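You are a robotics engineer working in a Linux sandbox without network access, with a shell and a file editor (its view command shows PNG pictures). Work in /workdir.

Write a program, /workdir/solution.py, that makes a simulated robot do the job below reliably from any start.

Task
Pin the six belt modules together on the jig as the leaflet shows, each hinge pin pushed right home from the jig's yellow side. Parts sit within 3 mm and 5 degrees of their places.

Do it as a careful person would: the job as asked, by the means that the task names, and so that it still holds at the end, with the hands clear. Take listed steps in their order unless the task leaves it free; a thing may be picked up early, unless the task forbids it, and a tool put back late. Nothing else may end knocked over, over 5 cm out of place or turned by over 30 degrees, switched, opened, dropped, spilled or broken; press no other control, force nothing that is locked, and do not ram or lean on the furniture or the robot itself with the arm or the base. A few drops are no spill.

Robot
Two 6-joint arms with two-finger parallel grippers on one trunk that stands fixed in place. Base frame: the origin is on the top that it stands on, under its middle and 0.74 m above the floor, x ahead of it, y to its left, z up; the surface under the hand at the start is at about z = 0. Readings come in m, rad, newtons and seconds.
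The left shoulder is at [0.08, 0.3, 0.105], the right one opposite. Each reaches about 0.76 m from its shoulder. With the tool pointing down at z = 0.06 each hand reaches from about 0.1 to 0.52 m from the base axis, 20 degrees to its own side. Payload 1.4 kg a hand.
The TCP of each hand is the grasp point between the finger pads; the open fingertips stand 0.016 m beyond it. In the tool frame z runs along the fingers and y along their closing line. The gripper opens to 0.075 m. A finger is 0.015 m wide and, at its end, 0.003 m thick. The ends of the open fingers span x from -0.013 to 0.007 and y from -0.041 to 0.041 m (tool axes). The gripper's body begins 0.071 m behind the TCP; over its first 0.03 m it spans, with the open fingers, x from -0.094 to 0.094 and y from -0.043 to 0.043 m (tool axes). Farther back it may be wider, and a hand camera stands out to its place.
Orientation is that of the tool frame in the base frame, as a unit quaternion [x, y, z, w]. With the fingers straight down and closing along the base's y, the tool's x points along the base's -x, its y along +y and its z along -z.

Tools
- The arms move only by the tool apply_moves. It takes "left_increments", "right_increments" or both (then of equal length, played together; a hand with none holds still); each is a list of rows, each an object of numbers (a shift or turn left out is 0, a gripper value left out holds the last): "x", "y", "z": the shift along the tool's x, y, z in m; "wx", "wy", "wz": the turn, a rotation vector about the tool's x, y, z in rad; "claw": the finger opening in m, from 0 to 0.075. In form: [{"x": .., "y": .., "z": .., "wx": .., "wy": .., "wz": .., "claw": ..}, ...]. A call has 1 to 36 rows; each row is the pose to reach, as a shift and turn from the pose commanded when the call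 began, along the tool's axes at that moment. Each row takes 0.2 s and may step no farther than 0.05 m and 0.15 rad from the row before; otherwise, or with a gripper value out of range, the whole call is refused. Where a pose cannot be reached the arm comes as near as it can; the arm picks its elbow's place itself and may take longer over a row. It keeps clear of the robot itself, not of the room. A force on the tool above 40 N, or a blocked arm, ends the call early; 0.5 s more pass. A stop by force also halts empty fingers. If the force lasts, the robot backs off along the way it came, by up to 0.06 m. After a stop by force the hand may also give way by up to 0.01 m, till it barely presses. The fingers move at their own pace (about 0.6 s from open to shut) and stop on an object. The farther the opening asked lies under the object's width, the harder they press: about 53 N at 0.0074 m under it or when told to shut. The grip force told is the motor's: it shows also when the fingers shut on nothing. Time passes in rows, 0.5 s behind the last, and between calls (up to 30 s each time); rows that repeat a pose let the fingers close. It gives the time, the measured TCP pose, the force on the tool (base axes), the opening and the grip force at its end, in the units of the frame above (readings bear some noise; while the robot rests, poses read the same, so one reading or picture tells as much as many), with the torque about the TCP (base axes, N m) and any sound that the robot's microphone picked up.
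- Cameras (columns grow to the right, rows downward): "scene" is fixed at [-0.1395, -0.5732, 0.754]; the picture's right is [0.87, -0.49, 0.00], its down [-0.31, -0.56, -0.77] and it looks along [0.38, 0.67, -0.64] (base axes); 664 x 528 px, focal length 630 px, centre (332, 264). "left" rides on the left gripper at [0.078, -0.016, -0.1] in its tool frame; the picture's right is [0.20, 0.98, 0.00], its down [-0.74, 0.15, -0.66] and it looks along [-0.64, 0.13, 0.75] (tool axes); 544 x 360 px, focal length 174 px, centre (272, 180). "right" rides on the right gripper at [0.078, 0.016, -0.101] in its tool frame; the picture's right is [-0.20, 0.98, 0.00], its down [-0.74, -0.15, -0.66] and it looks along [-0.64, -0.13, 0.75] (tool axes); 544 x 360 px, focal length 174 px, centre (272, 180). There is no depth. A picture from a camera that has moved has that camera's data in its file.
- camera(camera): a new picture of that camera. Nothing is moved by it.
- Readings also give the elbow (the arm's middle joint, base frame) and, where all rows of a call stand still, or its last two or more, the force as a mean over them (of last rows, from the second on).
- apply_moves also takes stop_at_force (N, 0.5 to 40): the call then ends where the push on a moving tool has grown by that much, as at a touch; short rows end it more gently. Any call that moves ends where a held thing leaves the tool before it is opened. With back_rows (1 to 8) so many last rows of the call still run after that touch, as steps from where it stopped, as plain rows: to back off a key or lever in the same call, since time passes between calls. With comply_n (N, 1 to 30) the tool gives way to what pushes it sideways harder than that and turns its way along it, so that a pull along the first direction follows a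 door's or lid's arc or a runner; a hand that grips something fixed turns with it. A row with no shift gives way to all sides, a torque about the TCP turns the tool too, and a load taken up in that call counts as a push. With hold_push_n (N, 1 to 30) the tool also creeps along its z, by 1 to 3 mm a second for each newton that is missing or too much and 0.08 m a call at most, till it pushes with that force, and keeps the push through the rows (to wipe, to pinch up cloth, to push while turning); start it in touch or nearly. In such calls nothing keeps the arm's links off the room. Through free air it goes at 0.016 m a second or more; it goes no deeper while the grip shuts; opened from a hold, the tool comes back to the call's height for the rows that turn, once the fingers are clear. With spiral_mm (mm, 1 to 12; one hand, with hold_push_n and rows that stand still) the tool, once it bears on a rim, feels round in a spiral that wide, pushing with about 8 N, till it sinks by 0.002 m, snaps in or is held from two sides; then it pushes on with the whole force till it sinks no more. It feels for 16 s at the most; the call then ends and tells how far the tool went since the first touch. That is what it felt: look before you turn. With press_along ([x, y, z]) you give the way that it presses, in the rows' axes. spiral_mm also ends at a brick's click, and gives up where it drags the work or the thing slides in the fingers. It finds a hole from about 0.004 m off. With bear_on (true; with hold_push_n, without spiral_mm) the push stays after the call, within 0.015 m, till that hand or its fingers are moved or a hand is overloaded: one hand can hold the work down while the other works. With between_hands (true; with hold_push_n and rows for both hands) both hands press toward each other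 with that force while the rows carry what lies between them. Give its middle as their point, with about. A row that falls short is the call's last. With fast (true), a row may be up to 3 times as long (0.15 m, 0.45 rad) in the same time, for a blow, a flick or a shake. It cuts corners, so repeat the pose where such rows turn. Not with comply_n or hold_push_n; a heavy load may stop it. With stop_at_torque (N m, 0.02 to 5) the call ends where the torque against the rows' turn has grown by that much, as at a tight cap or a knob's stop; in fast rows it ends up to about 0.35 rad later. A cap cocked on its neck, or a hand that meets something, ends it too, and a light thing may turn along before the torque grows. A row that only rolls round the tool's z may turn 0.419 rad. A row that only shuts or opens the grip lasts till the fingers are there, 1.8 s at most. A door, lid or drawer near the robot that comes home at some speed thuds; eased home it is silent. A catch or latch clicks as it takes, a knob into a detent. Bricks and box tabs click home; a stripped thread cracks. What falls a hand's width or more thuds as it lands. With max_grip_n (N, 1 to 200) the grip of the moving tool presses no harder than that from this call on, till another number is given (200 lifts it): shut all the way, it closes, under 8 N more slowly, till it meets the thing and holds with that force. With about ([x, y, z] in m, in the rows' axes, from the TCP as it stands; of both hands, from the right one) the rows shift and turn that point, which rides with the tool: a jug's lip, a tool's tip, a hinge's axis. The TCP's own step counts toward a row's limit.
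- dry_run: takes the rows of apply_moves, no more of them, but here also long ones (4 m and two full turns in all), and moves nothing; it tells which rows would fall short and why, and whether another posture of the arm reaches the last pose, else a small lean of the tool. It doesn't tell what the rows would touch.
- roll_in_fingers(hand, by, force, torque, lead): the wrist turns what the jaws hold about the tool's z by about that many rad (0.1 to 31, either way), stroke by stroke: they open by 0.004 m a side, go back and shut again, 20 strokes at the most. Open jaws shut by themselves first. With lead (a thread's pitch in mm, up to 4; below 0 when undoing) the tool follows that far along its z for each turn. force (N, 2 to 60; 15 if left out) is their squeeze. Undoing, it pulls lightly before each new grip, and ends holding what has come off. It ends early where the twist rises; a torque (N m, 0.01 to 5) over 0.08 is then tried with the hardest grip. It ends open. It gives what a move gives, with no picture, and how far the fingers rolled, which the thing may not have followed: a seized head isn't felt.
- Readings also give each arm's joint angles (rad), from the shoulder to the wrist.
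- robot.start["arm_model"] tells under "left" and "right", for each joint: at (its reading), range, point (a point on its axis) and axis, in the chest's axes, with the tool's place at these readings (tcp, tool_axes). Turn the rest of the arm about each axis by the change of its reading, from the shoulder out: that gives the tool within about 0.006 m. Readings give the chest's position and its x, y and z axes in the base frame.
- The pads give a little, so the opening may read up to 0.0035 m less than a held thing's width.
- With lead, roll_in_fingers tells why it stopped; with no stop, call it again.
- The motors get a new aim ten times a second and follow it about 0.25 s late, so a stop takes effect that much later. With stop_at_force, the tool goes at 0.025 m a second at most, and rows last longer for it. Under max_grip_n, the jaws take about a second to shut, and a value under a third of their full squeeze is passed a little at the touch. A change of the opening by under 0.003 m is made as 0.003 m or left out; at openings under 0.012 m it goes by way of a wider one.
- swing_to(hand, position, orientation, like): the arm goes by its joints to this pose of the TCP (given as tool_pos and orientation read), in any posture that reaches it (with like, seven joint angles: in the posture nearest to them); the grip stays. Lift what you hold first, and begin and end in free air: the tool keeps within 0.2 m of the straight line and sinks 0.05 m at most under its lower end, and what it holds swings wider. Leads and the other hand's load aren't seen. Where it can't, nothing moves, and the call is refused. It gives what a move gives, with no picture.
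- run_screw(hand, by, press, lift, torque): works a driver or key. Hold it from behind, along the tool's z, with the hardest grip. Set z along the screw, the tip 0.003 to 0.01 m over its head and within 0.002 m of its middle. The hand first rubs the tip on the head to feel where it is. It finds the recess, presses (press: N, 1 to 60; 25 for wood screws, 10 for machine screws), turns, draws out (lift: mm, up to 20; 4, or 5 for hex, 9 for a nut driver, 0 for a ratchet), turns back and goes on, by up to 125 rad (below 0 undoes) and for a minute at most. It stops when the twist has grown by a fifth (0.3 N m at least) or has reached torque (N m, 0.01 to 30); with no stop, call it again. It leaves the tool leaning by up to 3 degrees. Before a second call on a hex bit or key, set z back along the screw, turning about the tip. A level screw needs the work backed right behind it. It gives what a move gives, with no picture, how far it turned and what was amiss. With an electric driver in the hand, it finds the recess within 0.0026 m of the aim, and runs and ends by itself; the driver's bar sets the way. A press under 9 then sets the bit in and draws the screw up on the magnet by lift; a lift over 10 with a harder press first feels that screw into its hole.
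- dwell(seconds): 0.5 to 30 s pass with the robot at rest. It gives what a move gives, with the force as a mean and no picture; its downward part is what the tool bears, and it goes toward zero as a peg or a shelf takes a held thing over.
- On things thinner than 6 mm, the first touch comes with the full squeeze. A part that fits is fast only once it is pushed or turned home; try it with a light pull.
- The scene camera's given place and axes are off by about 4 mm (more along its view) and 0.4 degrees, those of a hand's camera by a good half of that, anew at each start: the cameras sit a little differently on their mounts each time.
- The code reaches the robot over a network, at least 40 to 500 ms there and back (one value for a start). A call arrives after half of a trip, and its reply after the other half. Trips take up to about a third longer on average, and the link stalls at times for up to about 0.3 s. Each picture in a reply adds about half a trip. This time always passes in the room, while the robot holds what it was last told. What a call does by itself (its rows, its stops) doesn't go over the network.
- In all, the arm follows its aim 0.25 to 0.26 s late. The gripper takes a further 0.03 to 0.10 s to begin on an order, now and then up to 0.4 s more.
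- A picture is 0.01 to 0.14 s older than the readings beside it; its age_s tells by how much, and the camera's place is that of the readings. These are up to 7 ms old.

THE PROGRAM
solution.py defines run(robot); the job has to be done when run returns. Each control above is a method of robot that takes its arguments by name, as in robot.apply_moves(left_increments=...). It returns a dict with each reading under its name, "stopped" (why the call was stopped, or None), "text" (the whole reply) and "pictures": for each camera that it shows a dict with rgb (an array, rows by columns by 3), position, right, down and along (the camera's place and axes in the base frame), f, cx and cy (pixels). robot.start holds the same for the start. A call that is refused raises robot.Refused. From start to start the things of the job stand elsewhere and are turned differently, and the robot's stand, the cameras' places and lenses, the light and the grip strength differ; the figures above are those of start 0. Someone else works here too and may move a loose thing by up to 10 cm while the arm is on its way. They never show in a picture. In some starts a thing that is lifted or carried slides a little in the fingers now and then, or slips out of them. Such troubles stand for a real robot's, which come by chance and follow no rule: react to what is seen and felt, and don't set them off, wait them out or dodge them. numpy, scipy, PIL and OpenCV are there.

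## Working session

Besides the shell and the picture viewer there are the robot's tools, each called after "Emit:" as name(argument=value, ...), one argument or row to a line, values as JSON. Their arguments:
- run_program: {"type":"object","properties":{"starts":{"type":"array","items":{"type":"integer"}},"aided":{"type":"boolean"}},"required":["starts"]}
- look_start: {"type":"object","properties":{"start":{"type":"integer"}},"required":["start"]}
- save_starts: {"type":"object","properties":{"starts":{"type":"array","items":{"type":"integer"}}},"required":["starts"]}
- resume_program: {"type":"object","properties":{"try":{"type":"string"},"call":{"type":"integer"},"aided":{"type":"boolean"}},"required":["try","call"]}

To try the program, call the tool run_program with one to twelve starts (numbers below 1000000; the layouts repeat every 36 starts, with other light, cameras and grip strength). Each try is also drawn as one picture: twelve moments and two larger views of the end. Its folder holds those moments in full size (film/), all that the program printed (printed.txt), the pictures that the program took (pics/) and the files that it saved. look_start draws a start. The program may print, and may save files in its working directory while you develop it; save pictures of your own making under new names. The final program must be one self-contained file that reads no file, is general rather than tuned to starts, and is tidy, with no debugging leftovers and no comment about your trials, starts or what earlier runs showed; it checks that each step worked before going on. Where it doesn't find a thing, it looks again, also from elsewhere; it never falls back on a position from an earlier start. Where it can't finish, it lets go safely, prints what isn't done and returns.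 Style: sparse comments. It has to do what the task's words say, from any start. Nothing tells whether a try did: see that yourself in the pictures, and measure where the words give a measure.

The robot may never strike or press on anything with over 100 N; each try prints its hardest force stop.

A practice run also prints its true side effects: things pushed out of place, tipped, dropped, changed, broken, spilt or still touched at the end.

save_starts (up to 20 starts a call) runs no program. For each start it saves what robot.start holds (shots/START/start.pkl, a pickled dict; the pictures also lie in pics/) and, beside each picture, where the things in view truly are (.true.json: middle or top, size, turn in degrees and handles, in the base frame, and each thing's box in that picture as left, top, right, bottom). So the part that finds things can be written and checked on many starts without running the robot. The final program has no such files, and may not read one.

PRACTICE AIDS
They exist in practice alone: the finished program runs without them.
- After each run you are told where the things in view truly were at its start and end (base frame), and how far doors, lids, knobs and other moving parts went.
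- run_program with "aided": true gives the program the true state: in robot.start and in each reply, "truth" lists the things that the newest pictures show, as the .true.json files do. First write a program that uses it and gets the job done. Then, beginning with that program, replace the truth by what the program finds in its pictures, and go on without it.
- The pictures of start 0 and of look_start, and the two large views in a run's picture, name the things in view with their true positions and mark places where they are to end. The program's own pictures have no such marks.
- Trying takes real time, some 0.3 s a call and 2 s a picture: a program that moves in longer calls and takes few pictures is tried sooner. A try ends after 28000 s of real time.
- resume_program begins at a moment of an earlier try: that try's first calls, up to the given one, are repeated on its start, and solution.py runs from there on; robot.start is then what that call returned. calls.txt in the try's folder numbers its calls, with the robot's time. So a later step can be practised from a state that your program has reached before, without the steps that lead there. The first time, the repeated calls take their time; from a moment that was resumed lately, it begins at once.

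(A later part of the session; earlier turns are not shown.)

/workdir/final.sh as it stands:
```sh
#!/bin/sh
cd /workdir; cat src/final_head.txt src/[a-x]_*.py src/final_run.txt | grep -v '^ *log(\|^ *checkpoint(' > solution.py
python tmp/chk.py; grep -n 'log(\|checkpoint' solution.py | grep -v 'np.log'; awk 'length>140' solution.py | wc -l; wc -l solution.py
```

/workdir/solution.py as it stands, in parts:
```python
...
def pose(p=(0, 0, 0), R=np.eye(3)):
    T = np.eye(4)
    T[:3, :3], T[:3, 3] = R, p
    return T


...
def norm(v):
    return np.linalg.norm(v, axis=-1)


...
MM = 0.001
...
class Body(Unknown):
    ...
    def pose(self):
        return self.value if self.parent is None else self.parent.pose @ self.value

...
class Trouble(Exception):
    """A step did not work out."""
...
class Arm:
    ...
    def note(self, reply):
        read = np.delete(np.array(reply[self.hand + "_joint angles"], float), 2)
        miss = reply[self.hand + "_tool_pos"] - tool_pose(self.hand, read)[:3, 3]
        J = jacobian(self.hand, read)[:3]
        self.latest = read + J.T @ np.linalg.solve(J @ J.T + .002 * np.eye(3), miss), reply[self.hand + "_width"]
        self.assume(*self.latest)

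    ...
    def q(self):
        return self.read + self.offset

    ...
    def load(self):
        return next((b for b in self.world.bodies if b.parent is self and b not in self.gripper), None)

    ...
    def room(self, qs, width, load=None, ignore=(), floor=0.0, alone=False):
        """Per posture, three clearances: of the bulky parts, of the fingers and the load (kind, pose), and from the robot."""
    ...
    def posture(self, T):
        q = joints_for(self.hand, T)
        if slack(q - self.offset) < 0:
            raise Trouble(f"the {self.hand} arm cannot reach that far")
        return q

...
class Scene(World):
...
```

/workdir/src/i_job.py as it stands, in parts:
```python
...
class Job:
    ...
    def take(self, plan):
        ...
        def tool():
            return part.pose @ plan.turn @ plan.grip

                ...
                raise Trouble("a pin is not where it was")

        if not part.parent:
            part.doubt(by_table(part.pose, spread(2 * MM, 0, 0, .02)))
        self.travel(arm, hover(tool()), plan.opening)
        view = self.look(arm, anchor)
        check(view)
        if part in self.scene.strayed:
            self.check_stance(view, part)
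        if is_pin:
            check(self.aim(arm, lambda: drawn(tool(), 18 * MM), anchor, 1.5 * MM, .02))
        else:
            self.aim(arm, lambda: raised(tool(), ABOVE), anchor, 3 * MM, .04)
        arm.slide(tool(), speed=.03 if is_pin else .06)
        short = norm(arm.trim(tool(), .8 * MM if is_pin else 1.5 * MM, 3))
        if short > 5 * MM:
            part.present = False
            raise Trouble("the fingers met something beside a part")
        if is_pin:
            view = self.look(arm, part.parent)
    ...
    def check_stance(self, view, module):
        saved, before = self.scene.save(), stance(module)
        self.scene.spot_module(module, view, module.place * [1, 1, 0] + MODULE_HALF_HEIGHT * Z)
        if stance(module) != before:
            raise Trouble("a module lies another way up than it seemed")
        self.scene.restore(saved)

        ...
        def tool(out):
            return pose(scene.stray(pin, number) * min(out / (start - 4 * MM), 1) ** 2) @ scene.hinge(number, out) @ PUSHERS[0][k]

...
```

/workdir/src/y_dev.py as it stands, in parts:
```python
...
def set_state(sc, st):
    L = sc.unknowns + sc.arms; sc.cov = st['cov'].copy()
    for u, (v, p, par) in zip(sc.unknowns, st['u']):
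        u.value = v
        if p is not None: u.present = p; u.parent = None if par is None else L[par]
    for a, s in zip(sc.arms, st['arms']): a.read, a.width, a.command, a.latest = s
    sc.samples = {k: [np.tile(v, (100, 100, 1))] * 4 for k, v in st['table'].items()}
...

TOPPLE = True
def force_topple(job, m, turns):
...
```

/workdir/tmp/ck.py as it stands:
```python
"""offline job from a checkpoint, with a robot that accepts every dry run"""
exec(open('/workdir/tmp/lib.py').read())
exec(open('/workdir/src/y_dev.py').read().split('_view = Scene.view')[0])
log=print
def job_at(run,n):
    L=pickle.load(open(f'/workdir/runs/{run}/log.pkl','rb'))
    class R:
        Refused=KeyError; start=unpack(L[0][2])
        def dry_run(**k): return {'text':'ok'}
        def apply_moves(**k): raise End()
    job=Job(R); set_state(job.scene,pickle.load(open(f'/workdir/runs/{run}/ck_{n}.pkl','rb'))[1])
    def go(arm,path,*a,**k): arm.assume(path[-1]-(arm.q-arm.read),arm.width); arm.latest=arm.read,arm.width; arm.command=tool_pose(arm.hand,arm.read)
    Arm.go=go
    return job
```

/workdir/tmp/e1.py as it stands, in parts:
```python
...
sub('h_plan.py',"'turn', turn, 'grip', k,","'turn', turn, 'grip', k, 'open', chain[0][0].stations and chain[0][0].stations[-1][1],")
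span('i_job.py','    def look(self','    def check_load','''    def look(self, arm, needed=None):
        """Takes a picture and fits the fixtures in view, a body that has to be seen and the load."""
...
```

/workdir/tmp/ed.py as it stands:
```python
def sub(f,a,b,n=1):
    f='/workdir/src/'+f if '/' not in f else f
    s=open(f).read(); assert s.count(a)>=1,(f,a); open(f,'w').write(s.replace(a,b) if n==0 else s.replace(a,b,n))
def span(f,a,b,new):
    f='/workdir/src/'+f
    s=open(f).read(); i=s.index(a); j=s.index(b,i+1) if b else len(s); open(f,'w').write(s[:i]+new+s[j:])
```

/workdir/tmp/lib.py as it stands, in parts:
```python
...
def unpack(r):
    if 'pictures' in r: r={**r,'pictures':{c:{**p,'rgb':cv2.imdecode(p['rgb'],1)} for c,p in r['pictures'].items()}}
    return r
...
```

View /workdir/runs/053_start746/film.png

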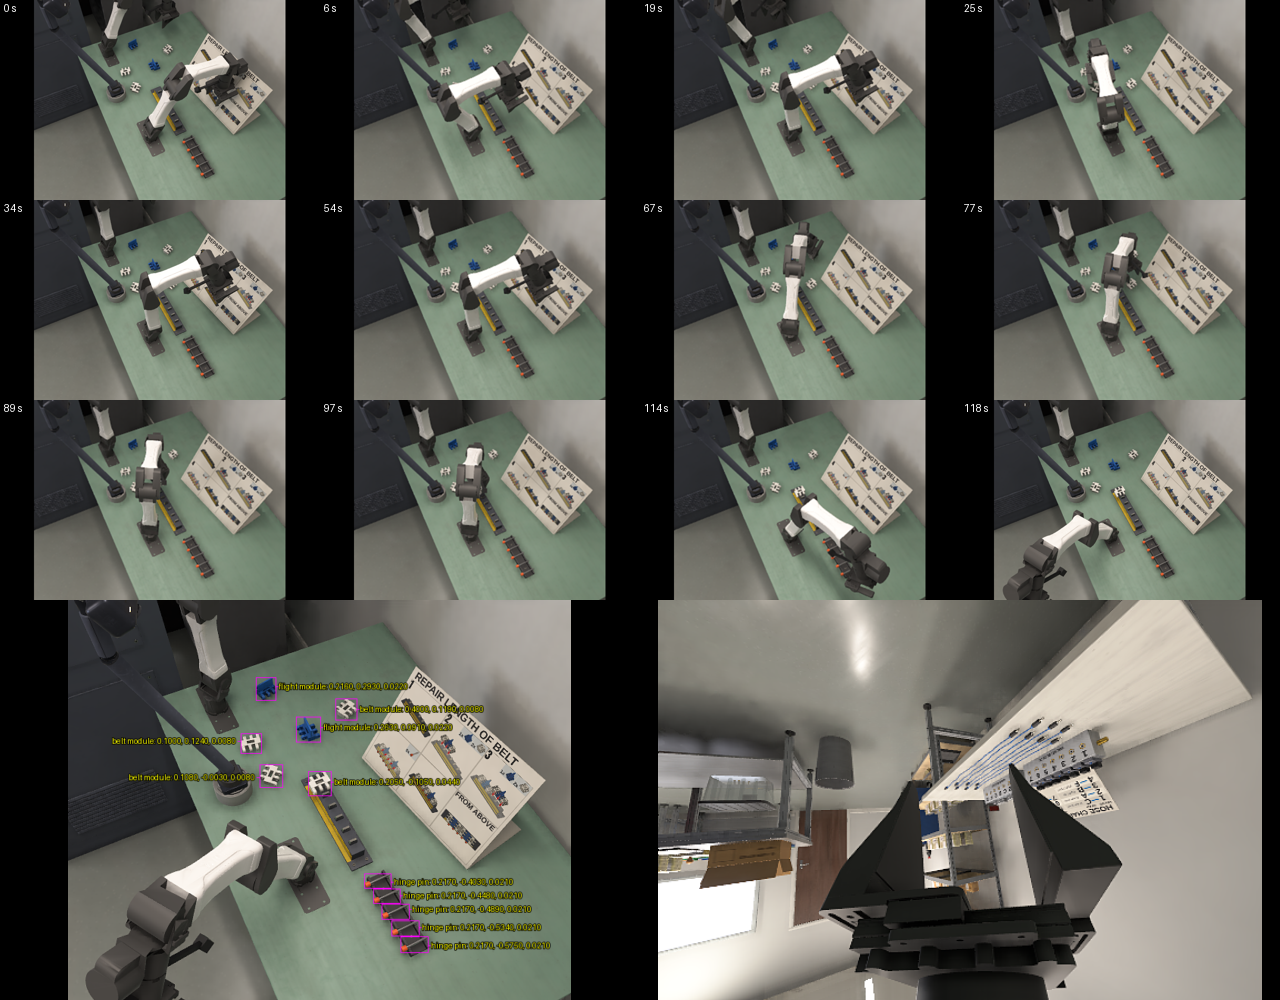

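```bash
cd /workdir && python - <<'E'
import sys
sys.path.insert(0,'tmp')
from ed import *
sub('i_job.py','''            self.check_stance(view, part)
''','''            self.check_stance(view, part)
        if not part.parent and arm.room(arm.posture(tool())[None], plan.opening, ignore=[part])[:2].min() < -3 * MM:
            raise Trouble("a part lies where this grip has no room")
''')
sub('y_dev.py','TOPPLE = True','TOPPLE = False')
E
./final.sh; diff old/final_051.py solution.py; python - <<'E'
# the re-check on recorded picks: how near does it come to tripping?
import sys; sys.argv=['x']
exec(open('/workdir/tmp/ck.py').read())
log=lambda *a: None
vals=[]
for run in sorted(glob.glob('/workdir/runs/050_*'))+sorted(glob.glob('/workdir/runs/053_*')):
    L=pickle.load(open(run+'/log.pkl','rb'))
    class R: Refused=KeyError; start=unpack(L[0][2])
    sc=Scene(R); last=None
    for i,(n,k,r) in enumerate(L):
        if n=='camera' and 'state' in k: last=k['state']
        if n=='apply_moves' and last:
            for a,h in enumerate(('left','right')):
                rows=k.get(h+'_increments')
                if rows and rows[0].get('claw')==0.0 and r[h+'_width']>.04:
                    set_state(sc,last); arm=sc.arms[a]; arm.note(r); m=min(sc.modules,key=lambda m:norm(m.place-arm.pose[:3,3]))
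                    vals.append(arm.room(arm.q[None],.071,ignore=[m])[:2,0]*1e3)
vals=np.array(vals); print(len(vals),np.sort(vals[:,0])[:8],np.sort(vals[:,1])[:8])
E
```

```text
0
2214 solution.py
295c295,297
<         self.world.cov[self.slot, self.slot] += np.diag(np.square(sigma))
---
>         """Adds deviations: six numbers, or a matrix whose columns are ways to be off."""
>         A = np.diag(sigma) if np.ndim(sigma) == 1 else sigma
>         self.world.cov[self.slot, self.slot] += A @ A.T
326,327c328
<         A = twist_at(pivot)[:, 3:] * sigma
<         self.world.cov[self.slot, self.slot] += A @ A.T
---
>         self.doubt(twist_at(pivot)[:, 3:] * sigma)
348a350,354
> def by_table(T, sigma):
>     """Deviations along the table's axes, for a body at this pose."""
>     return np.kron(np.eye(2), T[:3, :3].T) * sigma
> 
> 
1039c1045,1058
< LYING = spread(20 * MM, .1 * MM, .001, .15)
---
> def resting(kind, turn):
>     """A module over a spot of the table and touching it, turned so from upright."""
>     return pose(-carry(turned(turn), SHAPES[kind].corners)[:, 2].min() * Z, rot(turn))
> 
> 
> def stance(part):
>     """Which way up a part lies: 0 is upright."""
>     return np.argmax([T[2, :3] @ part.pose[2, :3] for T in STANCES[part.kind]])
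> 
> 
> OVERTURNED = {WHITE: 180, BLUE: 126}    # degrees about the hinges' direction; either kind can also stand on its end
> STANCES = {ORANGE: [pose()], **{kind: [resting(kind, turn) for turn in (0 * X, np.radians(over) * X, np.pi / 2 * Y)]
>                                 for kind, over in OVERTURNED.items()}}
> LYING = spread(8 * MM, .1 * MM, .001, .15)
1051a1071
>         self.strayed = set()    # modules that have left their place unseen, and may have toppled
1144,1145c1164,1165
<         """Fits the body from several guesses (view, pose) and keeps the best outcome."""
<         saved, winner = self.save(), None
---
>         """Fits the body from several guesses (view, pose) and keeps the best outcome; a toppled one has to be clearly so."""
>         saved, winner, parent = self.save(), None, body.parent if body.present else None
1148c1168
<             body.put(T, sigma, body.parent if body.present else None)
---
>             body.put(T, sigma if parent else by_table(T, sigma), parent)
1149a1170
>             score *= 1 if parent or T[2, 2] > .9 else .93
1253a1275,1276
>         if module.place.any():
>             self.strayed.add(module)
1258,1259c1281
<                 guesses = [(view, level(*place[:2], MODULE_HALF_HEIGHT, yaw)) for yaw in np.arange(6) * np.pi / 6]
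<                 if self.best(module, guesses, LYING * [.4, .4, 1, 1, 1, 1], .63) and self.spare(module.place, module):
---
>                 if self.spot_module(module, view, place) and self.spare(module.place, module):
1262a1285,1291
>     def spot_module(self, module, view, place):
>         eye, guesses = view.camera.place, []
>         for T in STANCES[module.kind][:None if module in self.strayed else 1]:
>             spot = place + (eye - place) * (T[2, 3] - MODULE_HALF_HEIGHT) / (eye - place)[2]
>             guesses += [(view, level(*spot[:2], 0, yaw) @ T) for yaw in degrees(0, 150 if abs(T[2, 2]) > .9 else 330, 30)]
>         return self.best(module, guesses, LYING, .63)
> 
1424a1454,1464
> def module_handling(kind):
>     """A module is laid down flat; else on a slant from which it falls flat; else on its end; else overturned."""
>     slants = ((X, (15, 30, 45, 60, 70), 3), (Y, (15, 30, 45, 55), 3), (Y, (90, 94, 98), 10), (X, [OVERTURNED[kind]], 35))
>     leans = [(0 * X, 0)] + [(side * angle * axis, price + 3 * angle) for axis, angles, price in slants
>                             for angle in np.radians(angles) for side in (1, -1)]
>     return Handling(*table_of((holding([0, 0, -2.5 * MM], yaw, tilt), 2 * tilt ** 2 + abs(np.cos(yaw)), 55.2 * MM)
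>                               for yaw in degrees(0, 270, 90) for tilt in degrees(-48, 48, 6)),
>                     *table_of((turned(yaw * Z), 3 * bool(yaw)) for yaw in degrees(-12, 12, 12)), [71 * MM],
>                     *table_of((resting(kind, turn), price) for turn, price in leans), degrees(0, 300, 60))
> 
> 
1426,1430c1466
< Handling = collections.namedtuple("Handling", "grips prices widths turns turn_prices openings leans yaws")
< MODULE = Handling(*table_of((holding([0, 0, -2.5 * MM], yaw, tilt), 2 * tilt ** 2 + abs(np.cos(yaw)), 55.2 * MM)
<                             for yaw in degrees(0, 270, 90) for tilt in degrees(-48, 48, 6)),
<                   *table_of((turned(yaw * Z), 3 * bool(yaw)) for yaw in degrees(-12, 12, 12)),
<                   [71 * MM], pose(MODULE_HALF_HEIGHT * Z)[None], degrees(0, 300, 60))
---
> Handling = collections.namedtuple("Handling", "grips prices widths turns turn_prices openings leans lean_prices yaws")
1435,1436c1471,1472
<                np.array([pose([PIN_HALF, 0, 2.2 * MM], rot((PIN_SLOPE + lean) * Y)) @ pose(-PIN_HALF * X)
<                          for lean in degrees(0, 60, 20)]),
---
>                *table_of((pose([PIN_HALF, 0, 2.2 * MM], rot((PIN_SLOPE + lean) * Y)) @ pose(-PIN_HALF * X), 5.7 * lean)
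>                          for lean in degrees(0, 60, 20)),
1438c1474
< HANDLING = {WHITE: MODULE, BLUE: MODULE, ORANGE: PIN}
---
> HANDLING = {WHITE: module_handling(WHITE), BLUE: module_handling(BLUE), ORANGE: PIN}
1452a1489,1493
> def upturn(part):
>     """Takes grips meant for an upright part to the way it lies."""
>     return pose(R=STANCES[part.kind][stance(part)][:3, :3].T)
> 
> 
1544,1545c1585,1587
<             tools = (part.pose @ turns)[:, None] @ handling.grips
<             found.append(self.at_rest(part, tools, np.where(play > MM, prices, np.inf), opening))
---
>             tools = (part.pose @ upturn(part) @ turns)[:, None] @ handling.grips
>             square = abs((upturn(part) @ handling.grips)[:, 2, 1]) < .1
>             found.append(self.at_rest(part, tools, np.where(square & (play > MM), prices, np.inf), opening))
1584,1586c1626,1629
<         """Ways to lay a part down: flat, or on a slant if it has swung in the fingers."""
<         leans = HANDLING[part.kind].leans[:None if len(grips) == 1 else 1]
<         return self.at_rest(part, afloat(site @ leans[:, None] @ grips, 3 * MM), 2. * np.arange(len(leans))[:, None])
---
>         """Ways to lay a part down: flat, or on a slant if it has swung in the fingers or was taken toppled."""
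>         awry = len(grips) == 1 if part.kind == ORANGE else grips[:, 2, 2].max() > -.6
>         handling, some = HANDLING[part.kind], slice(None if awry else 1)
>         return self.at_rest(part, afloat(site @ handling.leans[some, None] @ grips, 3 * MM), handling.lean_prices[some, None])
1603a1647
>         toppled = [part for part in parts if stance(part)][:1]
1606a1651,1652
>         elif toppled:
>             grips, takings, regrip = upturn(toppled[0]) @ handling.grips, {toppled[0]: self.taking(toppled[0])}, toppled
1689c1735
<                 body.doubt(spread(4 * MM, 0, 0, .1))
---
>                 body.doubt(by_table(body.pose, spread(4 * MM, 0, 0, .1)))
1783c1829
<             part.doubt(spread(2 * MM, 0, 0, .02))
---
>             part.doubt(by_table(part.pose, spread(2 * MM, 0, 0, .02)))
1785c1831,1836
<         check(self.look(arm, anchor))
---
>         view = self.look(arm, anchor)
>         check(view)
>         if part in self.scene.strayed:
>             self.check_stance(view, part)
>         if not part.parent and arm.room(arm.posture(tool())[None], plan.opening, ignore=[part])[:2].min() < -3 * MM:
>             raise Trouble("a part lies where this grip has no room")
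1801a1853,1859
>     def check_stance(self, view, module):
>         saved, before = self.scene.save(), stance(module)
>         self.scene.spot_module(module, view, module.place * [1, 1, 0] + MODULE_HALF_HEIGHT * Z)
>         if stance(module) != before:
>             raise Trouble("a module lies another way up than it seemed")
>         self.scene.restore(saved)
> 
1832a1891,1893
>         if lean and part.kind != ORANGE:
>             part.present = False
>             self.examine(part.place)
111 [ 2.7  8.9  9.7 11.1 12.4 13.4 13.6 13.7] [0.3 1.  1.3 1.4 1.5 1.6 1.7 1.8]
```

Emit:
run_program(
  starts=[1057,1060,1061,1062,1063,1064,1065,1066,1067,1068,1069,1070],
)

```text
start 1057: the program ran to its end; ended at 1048 s after 522 calls; force stops 0; side effects: none; picture: runs/054_start1057/film.png
truly, at the start (base frame, m): belt module middle [0.21, 0.149, 0.008], turned 53.0 degrees; flight module middle [0.304, 0.207, 0.022], turned 25.0 degrees; belt module middle [0.333, 0.11, 0.008], turned 117.0 degrees; belt module middle [0.164, 0.304, 0.008], turned 149.0 degrees; flight module middle [0.273, 0.398, 0.022], turned 51.0 degrees; belt module middle [0.376, 0.368, 0.008], turned -30.0 degrees; hinge pin middle [0.267, -0.253, 0.021], turned -90.0 degrees; hinge pin middle [0.267, -0.298, 0.021], turned -90.0 degrees; hinge pin middle [0.267, -0.339, 0.021], turned -90.0 degrees; hinge pin middle [0.267, -0.384, 0.021], turned -90.0 degrees; hinge pin middle [0.267, -0.425, 0.021], turned -90.0 degrees; leaflet middle [0.518, -0.022, 0.133], turned -86.0 degrees
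truly, at the end (base frame, m): belt module middle [0.255, 0.045, 0.044], turned 92.0 degrees; flight module middle [0.255, 0.007, 0.058], turned -88.0 degrees; belt module middle [0.255, -0.069, 0.044], turned 91.0 degrees; belt module middle [0.255, -0.145, 0.044], turned -90.0 degrees; flight module middle [0.255, -0.107, 0.058], turned -90.0 degrees; belt module middle [0.255, -0.031, 0.044], turned -90.0 degrees; hinge pin middle [0.25, -0.088, 0.044], turned -89.0 degrees; hinge pin middle [0.25, -0.012, 0.044], turned -88.0 degrees; hinge pin middle [0.25, 0.026, 0.044], turned -88.0 degrees; hinge pin middle [0.25, -0.05, 0.044], turned -89.0 degrees; hinge pin middle [0.25, -0.126, 0.044], turned -90.0 degrees
Setback while pin 3 is not home: a pin does not find its hole.
The belt is pinned.

start 1060: the program ran to its end; ended at 896 s after 405 calls; force stops 0; side effects: none; picture: runs/054_start1060/film.png
truly, at the start (base frame, m): belt module middle [0.117, 0.088, 0.008], turned 2.0 degrees; flight module middle [0.362, 0.18, 0.022], turned 81.0 degrees; belt module middle [0.318, 0.069, 0.008], turned -39.0 degrees; belt module middle [0.229, 0.121, 0.008], turned -111.0 degrees; flight module middle [0.249, 0.246, 0.022], turned 97.0 degrees; belt module middle [0.401, 0.331, 0.008], turned 152.0 degrees; hinge pin middle [0.267, -0.353, 0.021], turned -90.0 degrees; hinge pin middle [0.267, -0.398, 0.021], turned -90.0 degrees; hinge pin middle [0.267, -0.439, 0.021], turned -90.0 degrees; hinge pin middle [0.267, -0.484, 0.021], turned -90.0 degrees; hinge pin middle [0.267, -0.525, 0.021], turned -90.0 degrees; leaflet middle [0.542, -0.104, 0.133], turned -75.0 degrees
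truly, at the end (base frame, m): belt module middle [0.255, -0.055, 0.044], turned 92.0 degrees; flight module middle [0.255, -0.093, 0.058], turned 91.0 degrees; belt module middle [0.255, -0.245, 0.044], turned 90.0 degrees; belt module middle [0.255, -0.131, 0.044], turned -90.0 degrees; flight module middle [0.255, -0.207, 0.058], turned 90.0 degrees; belt module middle [0.255, -0.169, 0.044], turned 90.0 degrees; hinge pin middle [0.25, -0.074, 0.044], turned -89.0 degrees; hinge pin middle [0.25, -0.112, 0.044], turned -90.0 degrees; hinge pin middle [0.25, -0.226, 0.044], turned -90.0 degrees; hinge pin middle [0.25, -0.188, 0.044], turned -90.0 degrees; hinge pin middle [0.25, -0.15, 0.044], turned -90.0 degrees
The belt is pinned.

start 1061: the program ran to its end; ended at 909 s after 444 calls; force stops 0; side effects: none; picture: runs/054_start1061/film.png
truly, at the start (base frame, m): belt module middle [0.183, 0.461, 0.008], turned -4.0 degrees; flight module middle [0.557, 0.561, 0.022], turned -47.0 degrees; belt module middle [0.377, 0.527, 0.008], turned -173.0 degrees; belt module middle [0.257, 0.491, 0.008], turned -88.0 degrees; flight module middle [0.126, 0.67, 0.022], turned -137.0 degrees; belt module middle [0.461, 0.626, 0.008], turned -119.0 degrees; hinge pin middle [0.267, 0.047, 0.021], turned -90.0 degrees; hinge pin middle [0.267, 0.002, 0.021], turned -90.0 degrees; hinge pin middle [0.267, -0.039, 0.021], turned -90.0 degrees; hinge pin middle [0.267, -0.084, 0.021], turned -90.0 degrees; hinge pin middle [0.267, -0.125, 0.021], turned -90.0 degrees; leaflet middle [0.455, 0.215, 0.133], turned -78.0 degrees
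truly, at the end (base frame, m): belt module middle [0.255, 0.345, 0.044], turned -88.0 degrees; flight module middle [0.255, 0.193, 0.058], turned 92.0 degrees; belt module middle [0.255, 0.231, 0.044], turned 91.0 degrees; belt module middle [0.255, 0.269, 0.044], turned 91.0 degrees; flight module middle [0.255, 0.307, 0.058], turned 91.0 degrees; belt module middle [0.255, 0.155, 0.044], turned 91.0 degrees; hinge pin middle [0.249, 0.288, 0.044], turned -89.0 degrees; hinge pin middle [0.25, 0.326, 0.044], turned -89.0 degrees; hinge pin middle [0.249, 0.25, 0.044], turned -89.0 degrees; hinge pin middle [0.25, 0.212, 0.044], turned -88.0 degrees; hinge pin middle [0.25, 0.174, 0.044], turned -88.0 degrees
The belt is pinned.

start 1062: the program ran to its end; ended at 905 s after 436 calls; force stops 0; side effects: none; picture: runs/054_start1062/film.png
truly, at the start (base frame, m): belt module middle [0.16, 0.155, 0.008], turned -53.0 degrees; flight module middle [0.484, 0.277, 0.022], turned 152.0 degrees; belt module middle [0.303, 0.263, 0.008], turned -94.0 degrees; belt module middle [0.174, 0.373, 0.008], turned -2.0 degrees; flight module middle [0.334, 0.343, 0.022], turned -159.0 degrees; belt module middle [0.421, 0.411, 0.008], turned 9.0 degrees; hinge pin middle [0.267, -0.153, 0.021], turned -90.0 degrees; hinge pin middle [0.267, -0.198, 0.021], turned -90.0 degrees; hinge pin middle [0.267, -0.239, 0.021], turned -90.0 degrees; hinge pin middle [0.267, -0.284, 0.021], turned -90.0 degrees; hinge pin middle [0.267, -0.325, 0.021], turned -90.0 degrees; leaflet middle [0.479, -0.009, 0.133], turned -83.0 degrees
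truly, at the end (base frame, m): belt module middle [0.255, 0.031, 0.044], turned -88.0 degrees; flight module middle [0.255, -0.007, 0.058], turned 90.0 degrees; belt module middle [0.255, 0.145, 0.044], turned 91.0 degrees; belt module middle [0.255, -0.045, 0.044], turned -90.0 degrees; flight module middle [0.255, 0.107, 0.058], turned 91.0 degrees; belt module middle [0.255, 0.069, 0.044], turned -89.0 degrees; hinge pin middle [0.249, 0.126, 0.044], turned -89.0 degrees; hinge pin middle [0.25, 0.088, 0.044], turned -89.0 degrees; hinge pin middle [0.25, 0.05, 0.044], turned -88.0 degrees; hinge pin middle [0.25, -0.026, 0.044], turned -90.0 degrees; hinge pin middle [0.25, 0.012, 0.044], turned -89.0 degrees
The belt is pinned.

start 1063: the program ran to its end; ended at 1320 s after 563 calls; force stops 0; side effects: none; picture: runs/054_start1063/film.png
truly, at the start (base frame, m): belt module middle [0.216, -0.009, 0.008], turned 138.0 degrees; flight module middle [0.109, -0.021, 0.022], turned 142.0 degrees; belt module middle [0.331, -0.056, 0.008], turned -5.0 degrees; belt module middle [0.048, 0.111, 0.008], turned 170.0 degrees; flight module middle [0.317, 0.085, 0.022], turned 26.0 degrees; belt module middle [0.31, 0.239, 0.008], turned -18.0 degrees; hinge pin middle [0.217, -0.453, 0.021], turned -90.0 degrees; hinge pin middle [0.217, -0.498, 0.021], turned -90.0 degrees; hinge pin middle [0.217, -0.539, 0.021], turned -90.0 degrees; hinge pin middle [0.217, -0.584, 0.021], turned -90.0 degrees; hinge pin middle [0.217, -0.625, 0.021], turned -90.0 degrees; leaflet middle [0.501, -0.299, 0.133], turned -95.0 degrees
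truly, at the end (base frame, m): belt module middle [0.205, -0.155, 0.044], turned 92.0 degrees; flight module middle [0.205, -0.307, 0.058], turned 90.0 degrees; belt module middle [0.205, -0.231, 0.044], turned 91.0 degrees; belt module middle [0.205, -0.269, 0.044], turned 90.0 degrees; flight module middle [0.205, -0.193, 0.058], turned 90.0 degrees; belt module middle [0.205, -0.345, 0.044], turned 91.0 degrees; hinge pin middle [0.2, -0.212, 0.044], turned -90.0 degrees; hinge pin middle [0.2, -0.25, 0.044], turned -90.0 degrees; hinge pin middle [0.2, -0.174, 0.044], turned -89.0 degrees; hinge pin middle [0.2, -0.326, 0.044], turned -90.0 degrees; hinge pin middle [0.199, -0.288, 0.044], turned -90.0 degrees
Setback while pin 3 is not home: the right arm fell short: stopped in row 23 (right hand): the held thing left the tool; the commanded pose is now the measured one.
The belt is pinned.

start 1064: the program ran to its end; ended at 760 s after 396 calls; force stops 0; side effects: none; picture: runs/054_start1064/film.png
truly, at the start (base frame, m): belt module middle [0.126, -0.003, 0.008], turned 141.0 degrees; flight module middle [0.467, 0.2, 0.022], turned 55.0 degrees; belt module middle [0.367, 0.16, 0.008], turned 80.0 degrees; belt module middle [0.088, 0.111, 0.008], turned 114.0 degrees; flight module middle [0.195, 0.362, 0.022], turned -64.0 degrees; belt module middle [0.345, 0.284, 0.008], turned 172.0 degrees; hinge pin middle [0.267, -0.253, 0.021], turned -90.0 degrees; hinge pin middle [0.267, -0.298, 0.021], turned -90.0 degrees; hinge pin middle [0.267, -0.339, 0.021], turned -90.0 degrees; hinge pin middle [0.267, -0.384, 0.021], turned -90.0 degrees; hinge pin middle [0.267, -0.425, 0.021], turned -90.0 degrees; leaflet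 middle [0.553, -0.087, 0.133], turned -102.0 degrees
truly, at the end (base frame, m): belt module middle [0.255, -0.145, 0.044], turned -90.0 degrees; flight module middle [0.255, 0.007, 0.058], turned 92.0 degrees; belt module middle [0.255, 0.045, 0.044], turned 92.0 degrees; belt module middle [0.255, -0.069, 0.044], turned 90.0 degrees; flight module middle [0.255, -0.107, 0.058], turned 90.0 degrees; belt module middle [0.255, -0.031, 0.044], turned 90.0 degrees; hinge pin middle [0.25, -0.088, 0.044], turned -90.0 degrees; hinge pin middle [0.25, -0.012, 0.044], turned -89.0 degrees; hinge pin middle [0.25, 0.026, 0.044], turned -88.0 degrees; hinge pin middle [0.25, -0.05, 0.044], turned -90.0 degrees; hinge pin middle [0.25, -0.126, 0.044], turned -90.0 degrees
The belt is pinned.

start 1065: the program ran to its end; ended at 858 s after 453 calls; force stops 0; side effects: none; picture: runs/054_start1065/film.png
truly, at the start (base frame, m): belt module middle [0.175, -0.022, 0.008], turned 158.0 degrees; flight module middle [0.328, 0.028, 0.022], turned -164.0 degrees; belt module middle [0.34, -0.076, 0.008], turned 114.0 degrees; belt module middle [0.297, 0.121, 0.008], turned -73.0 degrees; flight module middle [0.317, 0.223, 0.022], turned -24.0 degrees; belt module middle [0.42, 0.169, 0.008], turned 3.0 degrees; hinge pin middle [0.267, -0.403, 0.021], turned -90.0 degrees; hinge pin middle [0.267, -0.448, 0.021], turned -90.0 degrees; hinge pin middle [0.267, -0.489, 0.021], turned -90.0 degrees; hinge pin middle [0.267, -0.534, 0.021], turned -90.0 degrees; hinge pin middle [0.267, -0.575, 0.021], turned -90.0 degrees
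truly, at the end (base frame, m): belt module middle [0.255, -0.105, 0.044], turned 92.0 degrees; flight module middle [0.255, -0.143, 0.058], turned -89.0 degrees; belt module middle [0.255, -0.181, 0.044], turned -90.0 degrees; belt module middle [0.255, -0.219, 0.044], turned -90.0 degrees; flight module middle [0.255, -0.257, 0.058], turned -90.0 degrees; belt module middle [0.255, -0.295, 0.044], turned -91.0 degrees; hinge pin middle [0.249, -0.276, 0.044], turned -90.0 degrees; hinge pin middle [0.249, -0.238, 0.044], turned -90.0 degrees
The belt is pinned.

start 1066: the program ran to its end; ended at 852 s after 416 calls; force stops 0; side effects: none; picture: runs/054_start1066/film.png
truly, at the start (base frame, m): belt module middle [0.186, 0.456, 0.008], turned 155.0 degrees; flight module middle [0.445, 0.523, 0.022], turned -137.0 degrees; belt module middle [0.299, 0.476, 0.008], turned 78.0 degrees; belt module middle [0.251, 0.586, 0.008], turned -23.0 degrees; flight module middle [0.085, 0.747, 0.022], turned -170.0 degrees; belt module middle [0.251, 0.701, 0.008], turned 134.0 degrees; hinge pin middle [0.267, 0.047, 0.021], turned -90.0 degrees; hinge pin middle [0.267, 0.002, 0.021], turned -90.0 degrees; hinge pin middle [0.267, -0.039, 0.021], turned -90.0 degrees; hinge pin middle [0.267, -0.084, 0.021], turned -90.0 degrees; hinge pin middle [0.267, -0.125, 0.021], turned -90.0 degrees
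truly, at the end (base frame, m): belt module middle [0.255, 0.269, 0.044], turned 91.0 degrees; flight module middle [0.255, 0.193, 0.058], turned 92.0 degrees; belt module middle [0.255, 0.231, 0.044], turned -90.0 degrees; belt module middle [0.255, 0.345, 0.044], turned -88.0 degrees; flight module middle [0.255, 0.307, 0.058], turned -89.0 degrees; belt module middle [0.255, 0.155, 0.044], turned 90.0 degrees; hinge pin middle [0.249, 0.288, 0.044], turned -89.0 degrees; hinge pin middle [0.25, 0.326, 0.044], turned -89.0 degrees; hinge pin middle [0.25, 0.25, 0.044], turned -89.0 degrees; hinge pin middle [0.249, 0.212, 0.044], turned -89.0 degrees; hinge pin middle [0.25, 0.174, 0.044], turned -89.0 degrees
Setback while module 1 is not on the jig: something is not where it was.
The belt is pinned.

start 1067: the program ran to its end; ended at 926 s after 444 calls; force stops 0; side effects: none; picture: runs/054_start1067/film.png
truly, at the start (base frame, m): belt module middle [0.123, 0.159, 0.008], turned -54.0 degrees; flight module middle [0.396, 0.167, 0.022], turned -92.0 degrees; belt module middle [0.356, 0.074, 0.008], turned -56.0 degrees; belt module middle [0.229, 0.229, 0.008], turned 109.0 degrees; flight module middle [0.242, 0.357, 0.022], turned 66.0 degrees; belt module middle [0.343, 0.328, 0.008], turned -6.0 degrees; hinge pin middle [0.267, -0.253, 0.021], turned -90.0 degrees; hinge pin middle [0.267, -0.298, 0.021], turned -90.0 degrees; hinge pin middle [0.267, -0.339, 0.021], turned -90.0 degrees; hinge pin middle [0.267, -0.384, 0.021], turned -90.0 degrees; hinge pin middle [0.267, -0.425, 0.021], turned -90.0 degrees; leaflet middle [0.536, -0.101, 0.133], turned -89.0 degrees
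truly, at the end (base frame, m): belt module middle [0.255, -0.145, 0.044], turned -89.0 degrees; flight module middle [0.255, -0.107, 0.058], turned -90.0 degrees; belt module middle [0.255, -0.069, 0.044], turned -90.0 degrees; belt module middle [0.255, 0.045, 0.044], turned 91.0 degrees; flight module middle [0.255, 0.007, 0.058], turned -88.0 degrees; belt module middle [0.255, -0.031, 0.044], turned -90.0 degrees; hinge pin middle [0.249, -0.088, 0.044], turned -90.0 degrees; hinge pin middle [0.25, -0.012, 0.044], turned -88.0 degrees; hinge pin middle [0.25, 0.026, 0.044], turned -89.0 degrees; hinge pin middle [0.249, -0.05, 0.044], turned -90.0 degrees; hinge pin middle [0.25, -0.126, 0.044], turned -90.0 degrees
The belt is pinned.

start 1068: the program ran to its end; ended at 970 s after 456 calls; force stops 0; side effects: none; picture: runs/054_start1068/film.png
truly, at the start (base frame, m): belt module middle [0.103, 0.134, 0.008], turned 154.0 degrees; flight module middle [0.404, 0.268, 0.022], turned 153.0 degrees; belt module middle [0.436, 0.176, 0.008], turned 96.0 degrees; belt module middle [0.163, 0.248, 0.008], turned -32.0 degrees; flight module middle [0.275, 0.31, 0.022], turned -40.0 degrees; belt module middle [0.37, 0.43, 0.008], turned -167.0 degrees; hinge pin middle [0.267, -0.253, 0.021], turned -90.0 degrees; hinge pin middle [0.267, -0.298, 0.021], turned -90.0 degrees; hinge pin middle [0.267, -0.339, 0.021], turned -90.0 degrees; hinge pin middle [0.267, -0.384, 0.021], turned -90.0 degrees; hinge pin middle [0.267, -0.425, 0.021], turned -90.0 degrees; leaflet middle [0.454, -0.135, 0.133], turned -81.0 degrees
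truly, at the end (base frame, m): belt module middle [0.255, -0.069, 0.044], turned -90.0 degrees; flight module middle [0.255, -0.107, 0.058], turned 90.0 degrees; belt module middle [0.255, -0.031, 0.044], turned 90.0 degrees; belt module middle [0.255, -0.145, 0.044], turned -90.0 degrees; flight module middle [0.255, 0.007, 0.058], turned -88.0 degrees; belt module middle [0.255, 0.045, 0.044], turned 92.0 degrees; hinge pin middle [0.25, -0.05, 0.044], turned -90.0 degrees; hinge pin middle [0.25, -0.012, 0.044], turned -88.0 degrees; hinge pin middle [0.25, 0.026, 0.044], turned -88.0 degrees; hinge pin middle [0.25, -0.088, 0.044], turned -90.0 degrees; hinge pin middle [0.25, -0.126, 0.044], turned -90.0 degrees
The belt is pinned.

start 1069: the program ran to its end; ended at 866 s after 429 calls; force stops 0; side effects: none; picture: runs/054_start1069/film.png
truly, at the start (base frame, m): belt module middle [0.266, 0.311, 0.008], turned 130.0 degrees; flight module middle [0.382, 0.349, 0.022], turned -33.0 degrees; belt module middle [0.415, 0.242, 0.008], turned -150.0 degrees; belt module middle [0.127, 0.38, 0.008], turned 13.0 degrees; flight module middle [0.226, 0.545, 0.022], turned -148.0 degrees; belt module middle [0.337, 0.465, 0.008], turned -24.0 degrees; hinge pin middle [0.267, -0.153, 0.021], turned -90.0 degrees; hinge pin middle [0.267, -0.198, 0.021], turned -90.0 degrees; hinge pin middle [0.267, -0.239, 0.021], turned -90.0 degrees; hinge pin middle [0.267, -0.284, 0.021], turned -90.0 degrees; hinge pin middle [0.267, -0.325, 0.021], turned -90.0 degrees; leaflet middle [0.436, -0.065, 0.133], turned -95.0 degrees
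truly, at the end (base frame, m): belt module middle [0.255, 0.145, 0.044], turned 91.0 degrees; flight module middle [0.255, 0.107, 0.058], turned -89.0 degrees; belt module middle [0.255, 0.069, 0.044], turned 91.0 degrees; belt module middle [0.255, -0.045, 0.044], turned 90.0 degrees; flight module middle [0.255, -0.007, 0.058], turned 90.0 degrees; belt module middle [0.255, 0.031, 0.044], turned -88.0 degrees; hinge pin middle [0.25, 0.126, 0.044], turned -89.0 degrees; hinge pin middle [0.25, 0.088, 0.044], turned -89.0 degrees; hinge pin middle [0.25, 0.05, 0.044], turned -88.0 degrees; hinge pin middle [0.25, -0.026, 0.044], turned -90.0 degrees; hinge pin middle [0.25, 0.012, 0.044], turned -89.0 degrees
The belt is pinned.

start 1070: the program ran to its end; ended at 1243 s after 490 calls; force stops 0; side effects: none; picture: runs/054_start1070/film.png
truly, at the start (base frame, m): belt module middle [0.108, -0.003, 0.008], turned -45.0 degrees; belt module middle [0.294, -0.066, 0.008], turned -69.0 degrees; belt module middle [0.1, 0.124, 0.008], turned -100.0 degrees; flight module middle [0.216, 0.293, 0.022], turned -78.0 degrees; belt module middle [0.39, 0.17, 0.008], turned -66.0 degrees; hinge pin middle [0.217, -0.403, 0.021], turned -90.0 degrees; hinge pin middle [0.217, -0.448, 0.021], turned -90.0 degrees; hinge pin middle [0.217, -0.489, 0.021], turned -90.0 degrees; hinge pin middle [0.217, -0.534, 0.021], turned -90.0 degrees; hinge pin middle [0.217, -0.575, 0.021], turned -90.0 degrees; leaflet middle [0.49, -0.246, 0.133], turned -80.0 degrees
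truly, at the end (base frame, m): belt module middle [0.205, -0.295, 0.044], turned -90.0 degrees; flight module middle [0.205, -0.143, 0.058], turned -89.0 degrees; belt module middle [0.205, -0.105, 0.044], turned -88.0 degrees; belt module middle [0.205, -0.219, 0.044], turned -90.0 degrees; flight module middle [0.205, -0.257, 0.058], turned -90.0 degrees; belt module middle [0.205, -0.181, 0.044], turned -90.0 degrees; hinge pin middle [0.2, -0.124, 0.044], turned -89.0 degrees; hinge pin middle [0.2, -0.162, 0.044], turned -89.0 degrees; hinge pin middle [0.2, -0.2, 0.044], turned -90.0 degrees; hinge pin middle [0.199, -0.276, 0.044], turned -90.0 degrees; hinge pin middle [0.2, -0.238, 0.044], turned -90.0 degrees
Setback while module 1 is not on the jig: something is not where it was.
The belt is pinned.
```

```bash
cd /workdir && cat tmp/last.py && python tmp/last.py 1065 1051
```

```text
import sys,glob,cv2,numpy as np
ims=[]
for r in sys.argv[1:]:
    d=glob.glob(f'runs/*_start{r}')[-1]
    p=sorted(glob.glob(d+'/pics/*.png'),key=lambda f:int(f.split('/')[-1].split('_')[0]))[-2:]
    for f in p:
        im=cv2.imread(f); h,w=im.shape[:2]
        im=cv2.resize(im[10:175,w//2-135:w//2+135],None,fx=1.5,fy=1.5,interpolation=cv2.INTER_CUBIC)
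        cv2.putText(im,r,(5,240),0,.55,(0,255,255),2); ims.append(im)
while len(ims)%4: ims.append(ims[0]*0)
cv2.imwrite('tmp/a.png',np.vstack([np.hstack(ims[i:i+4]) for i in range(0,len(ims),4)]))
```

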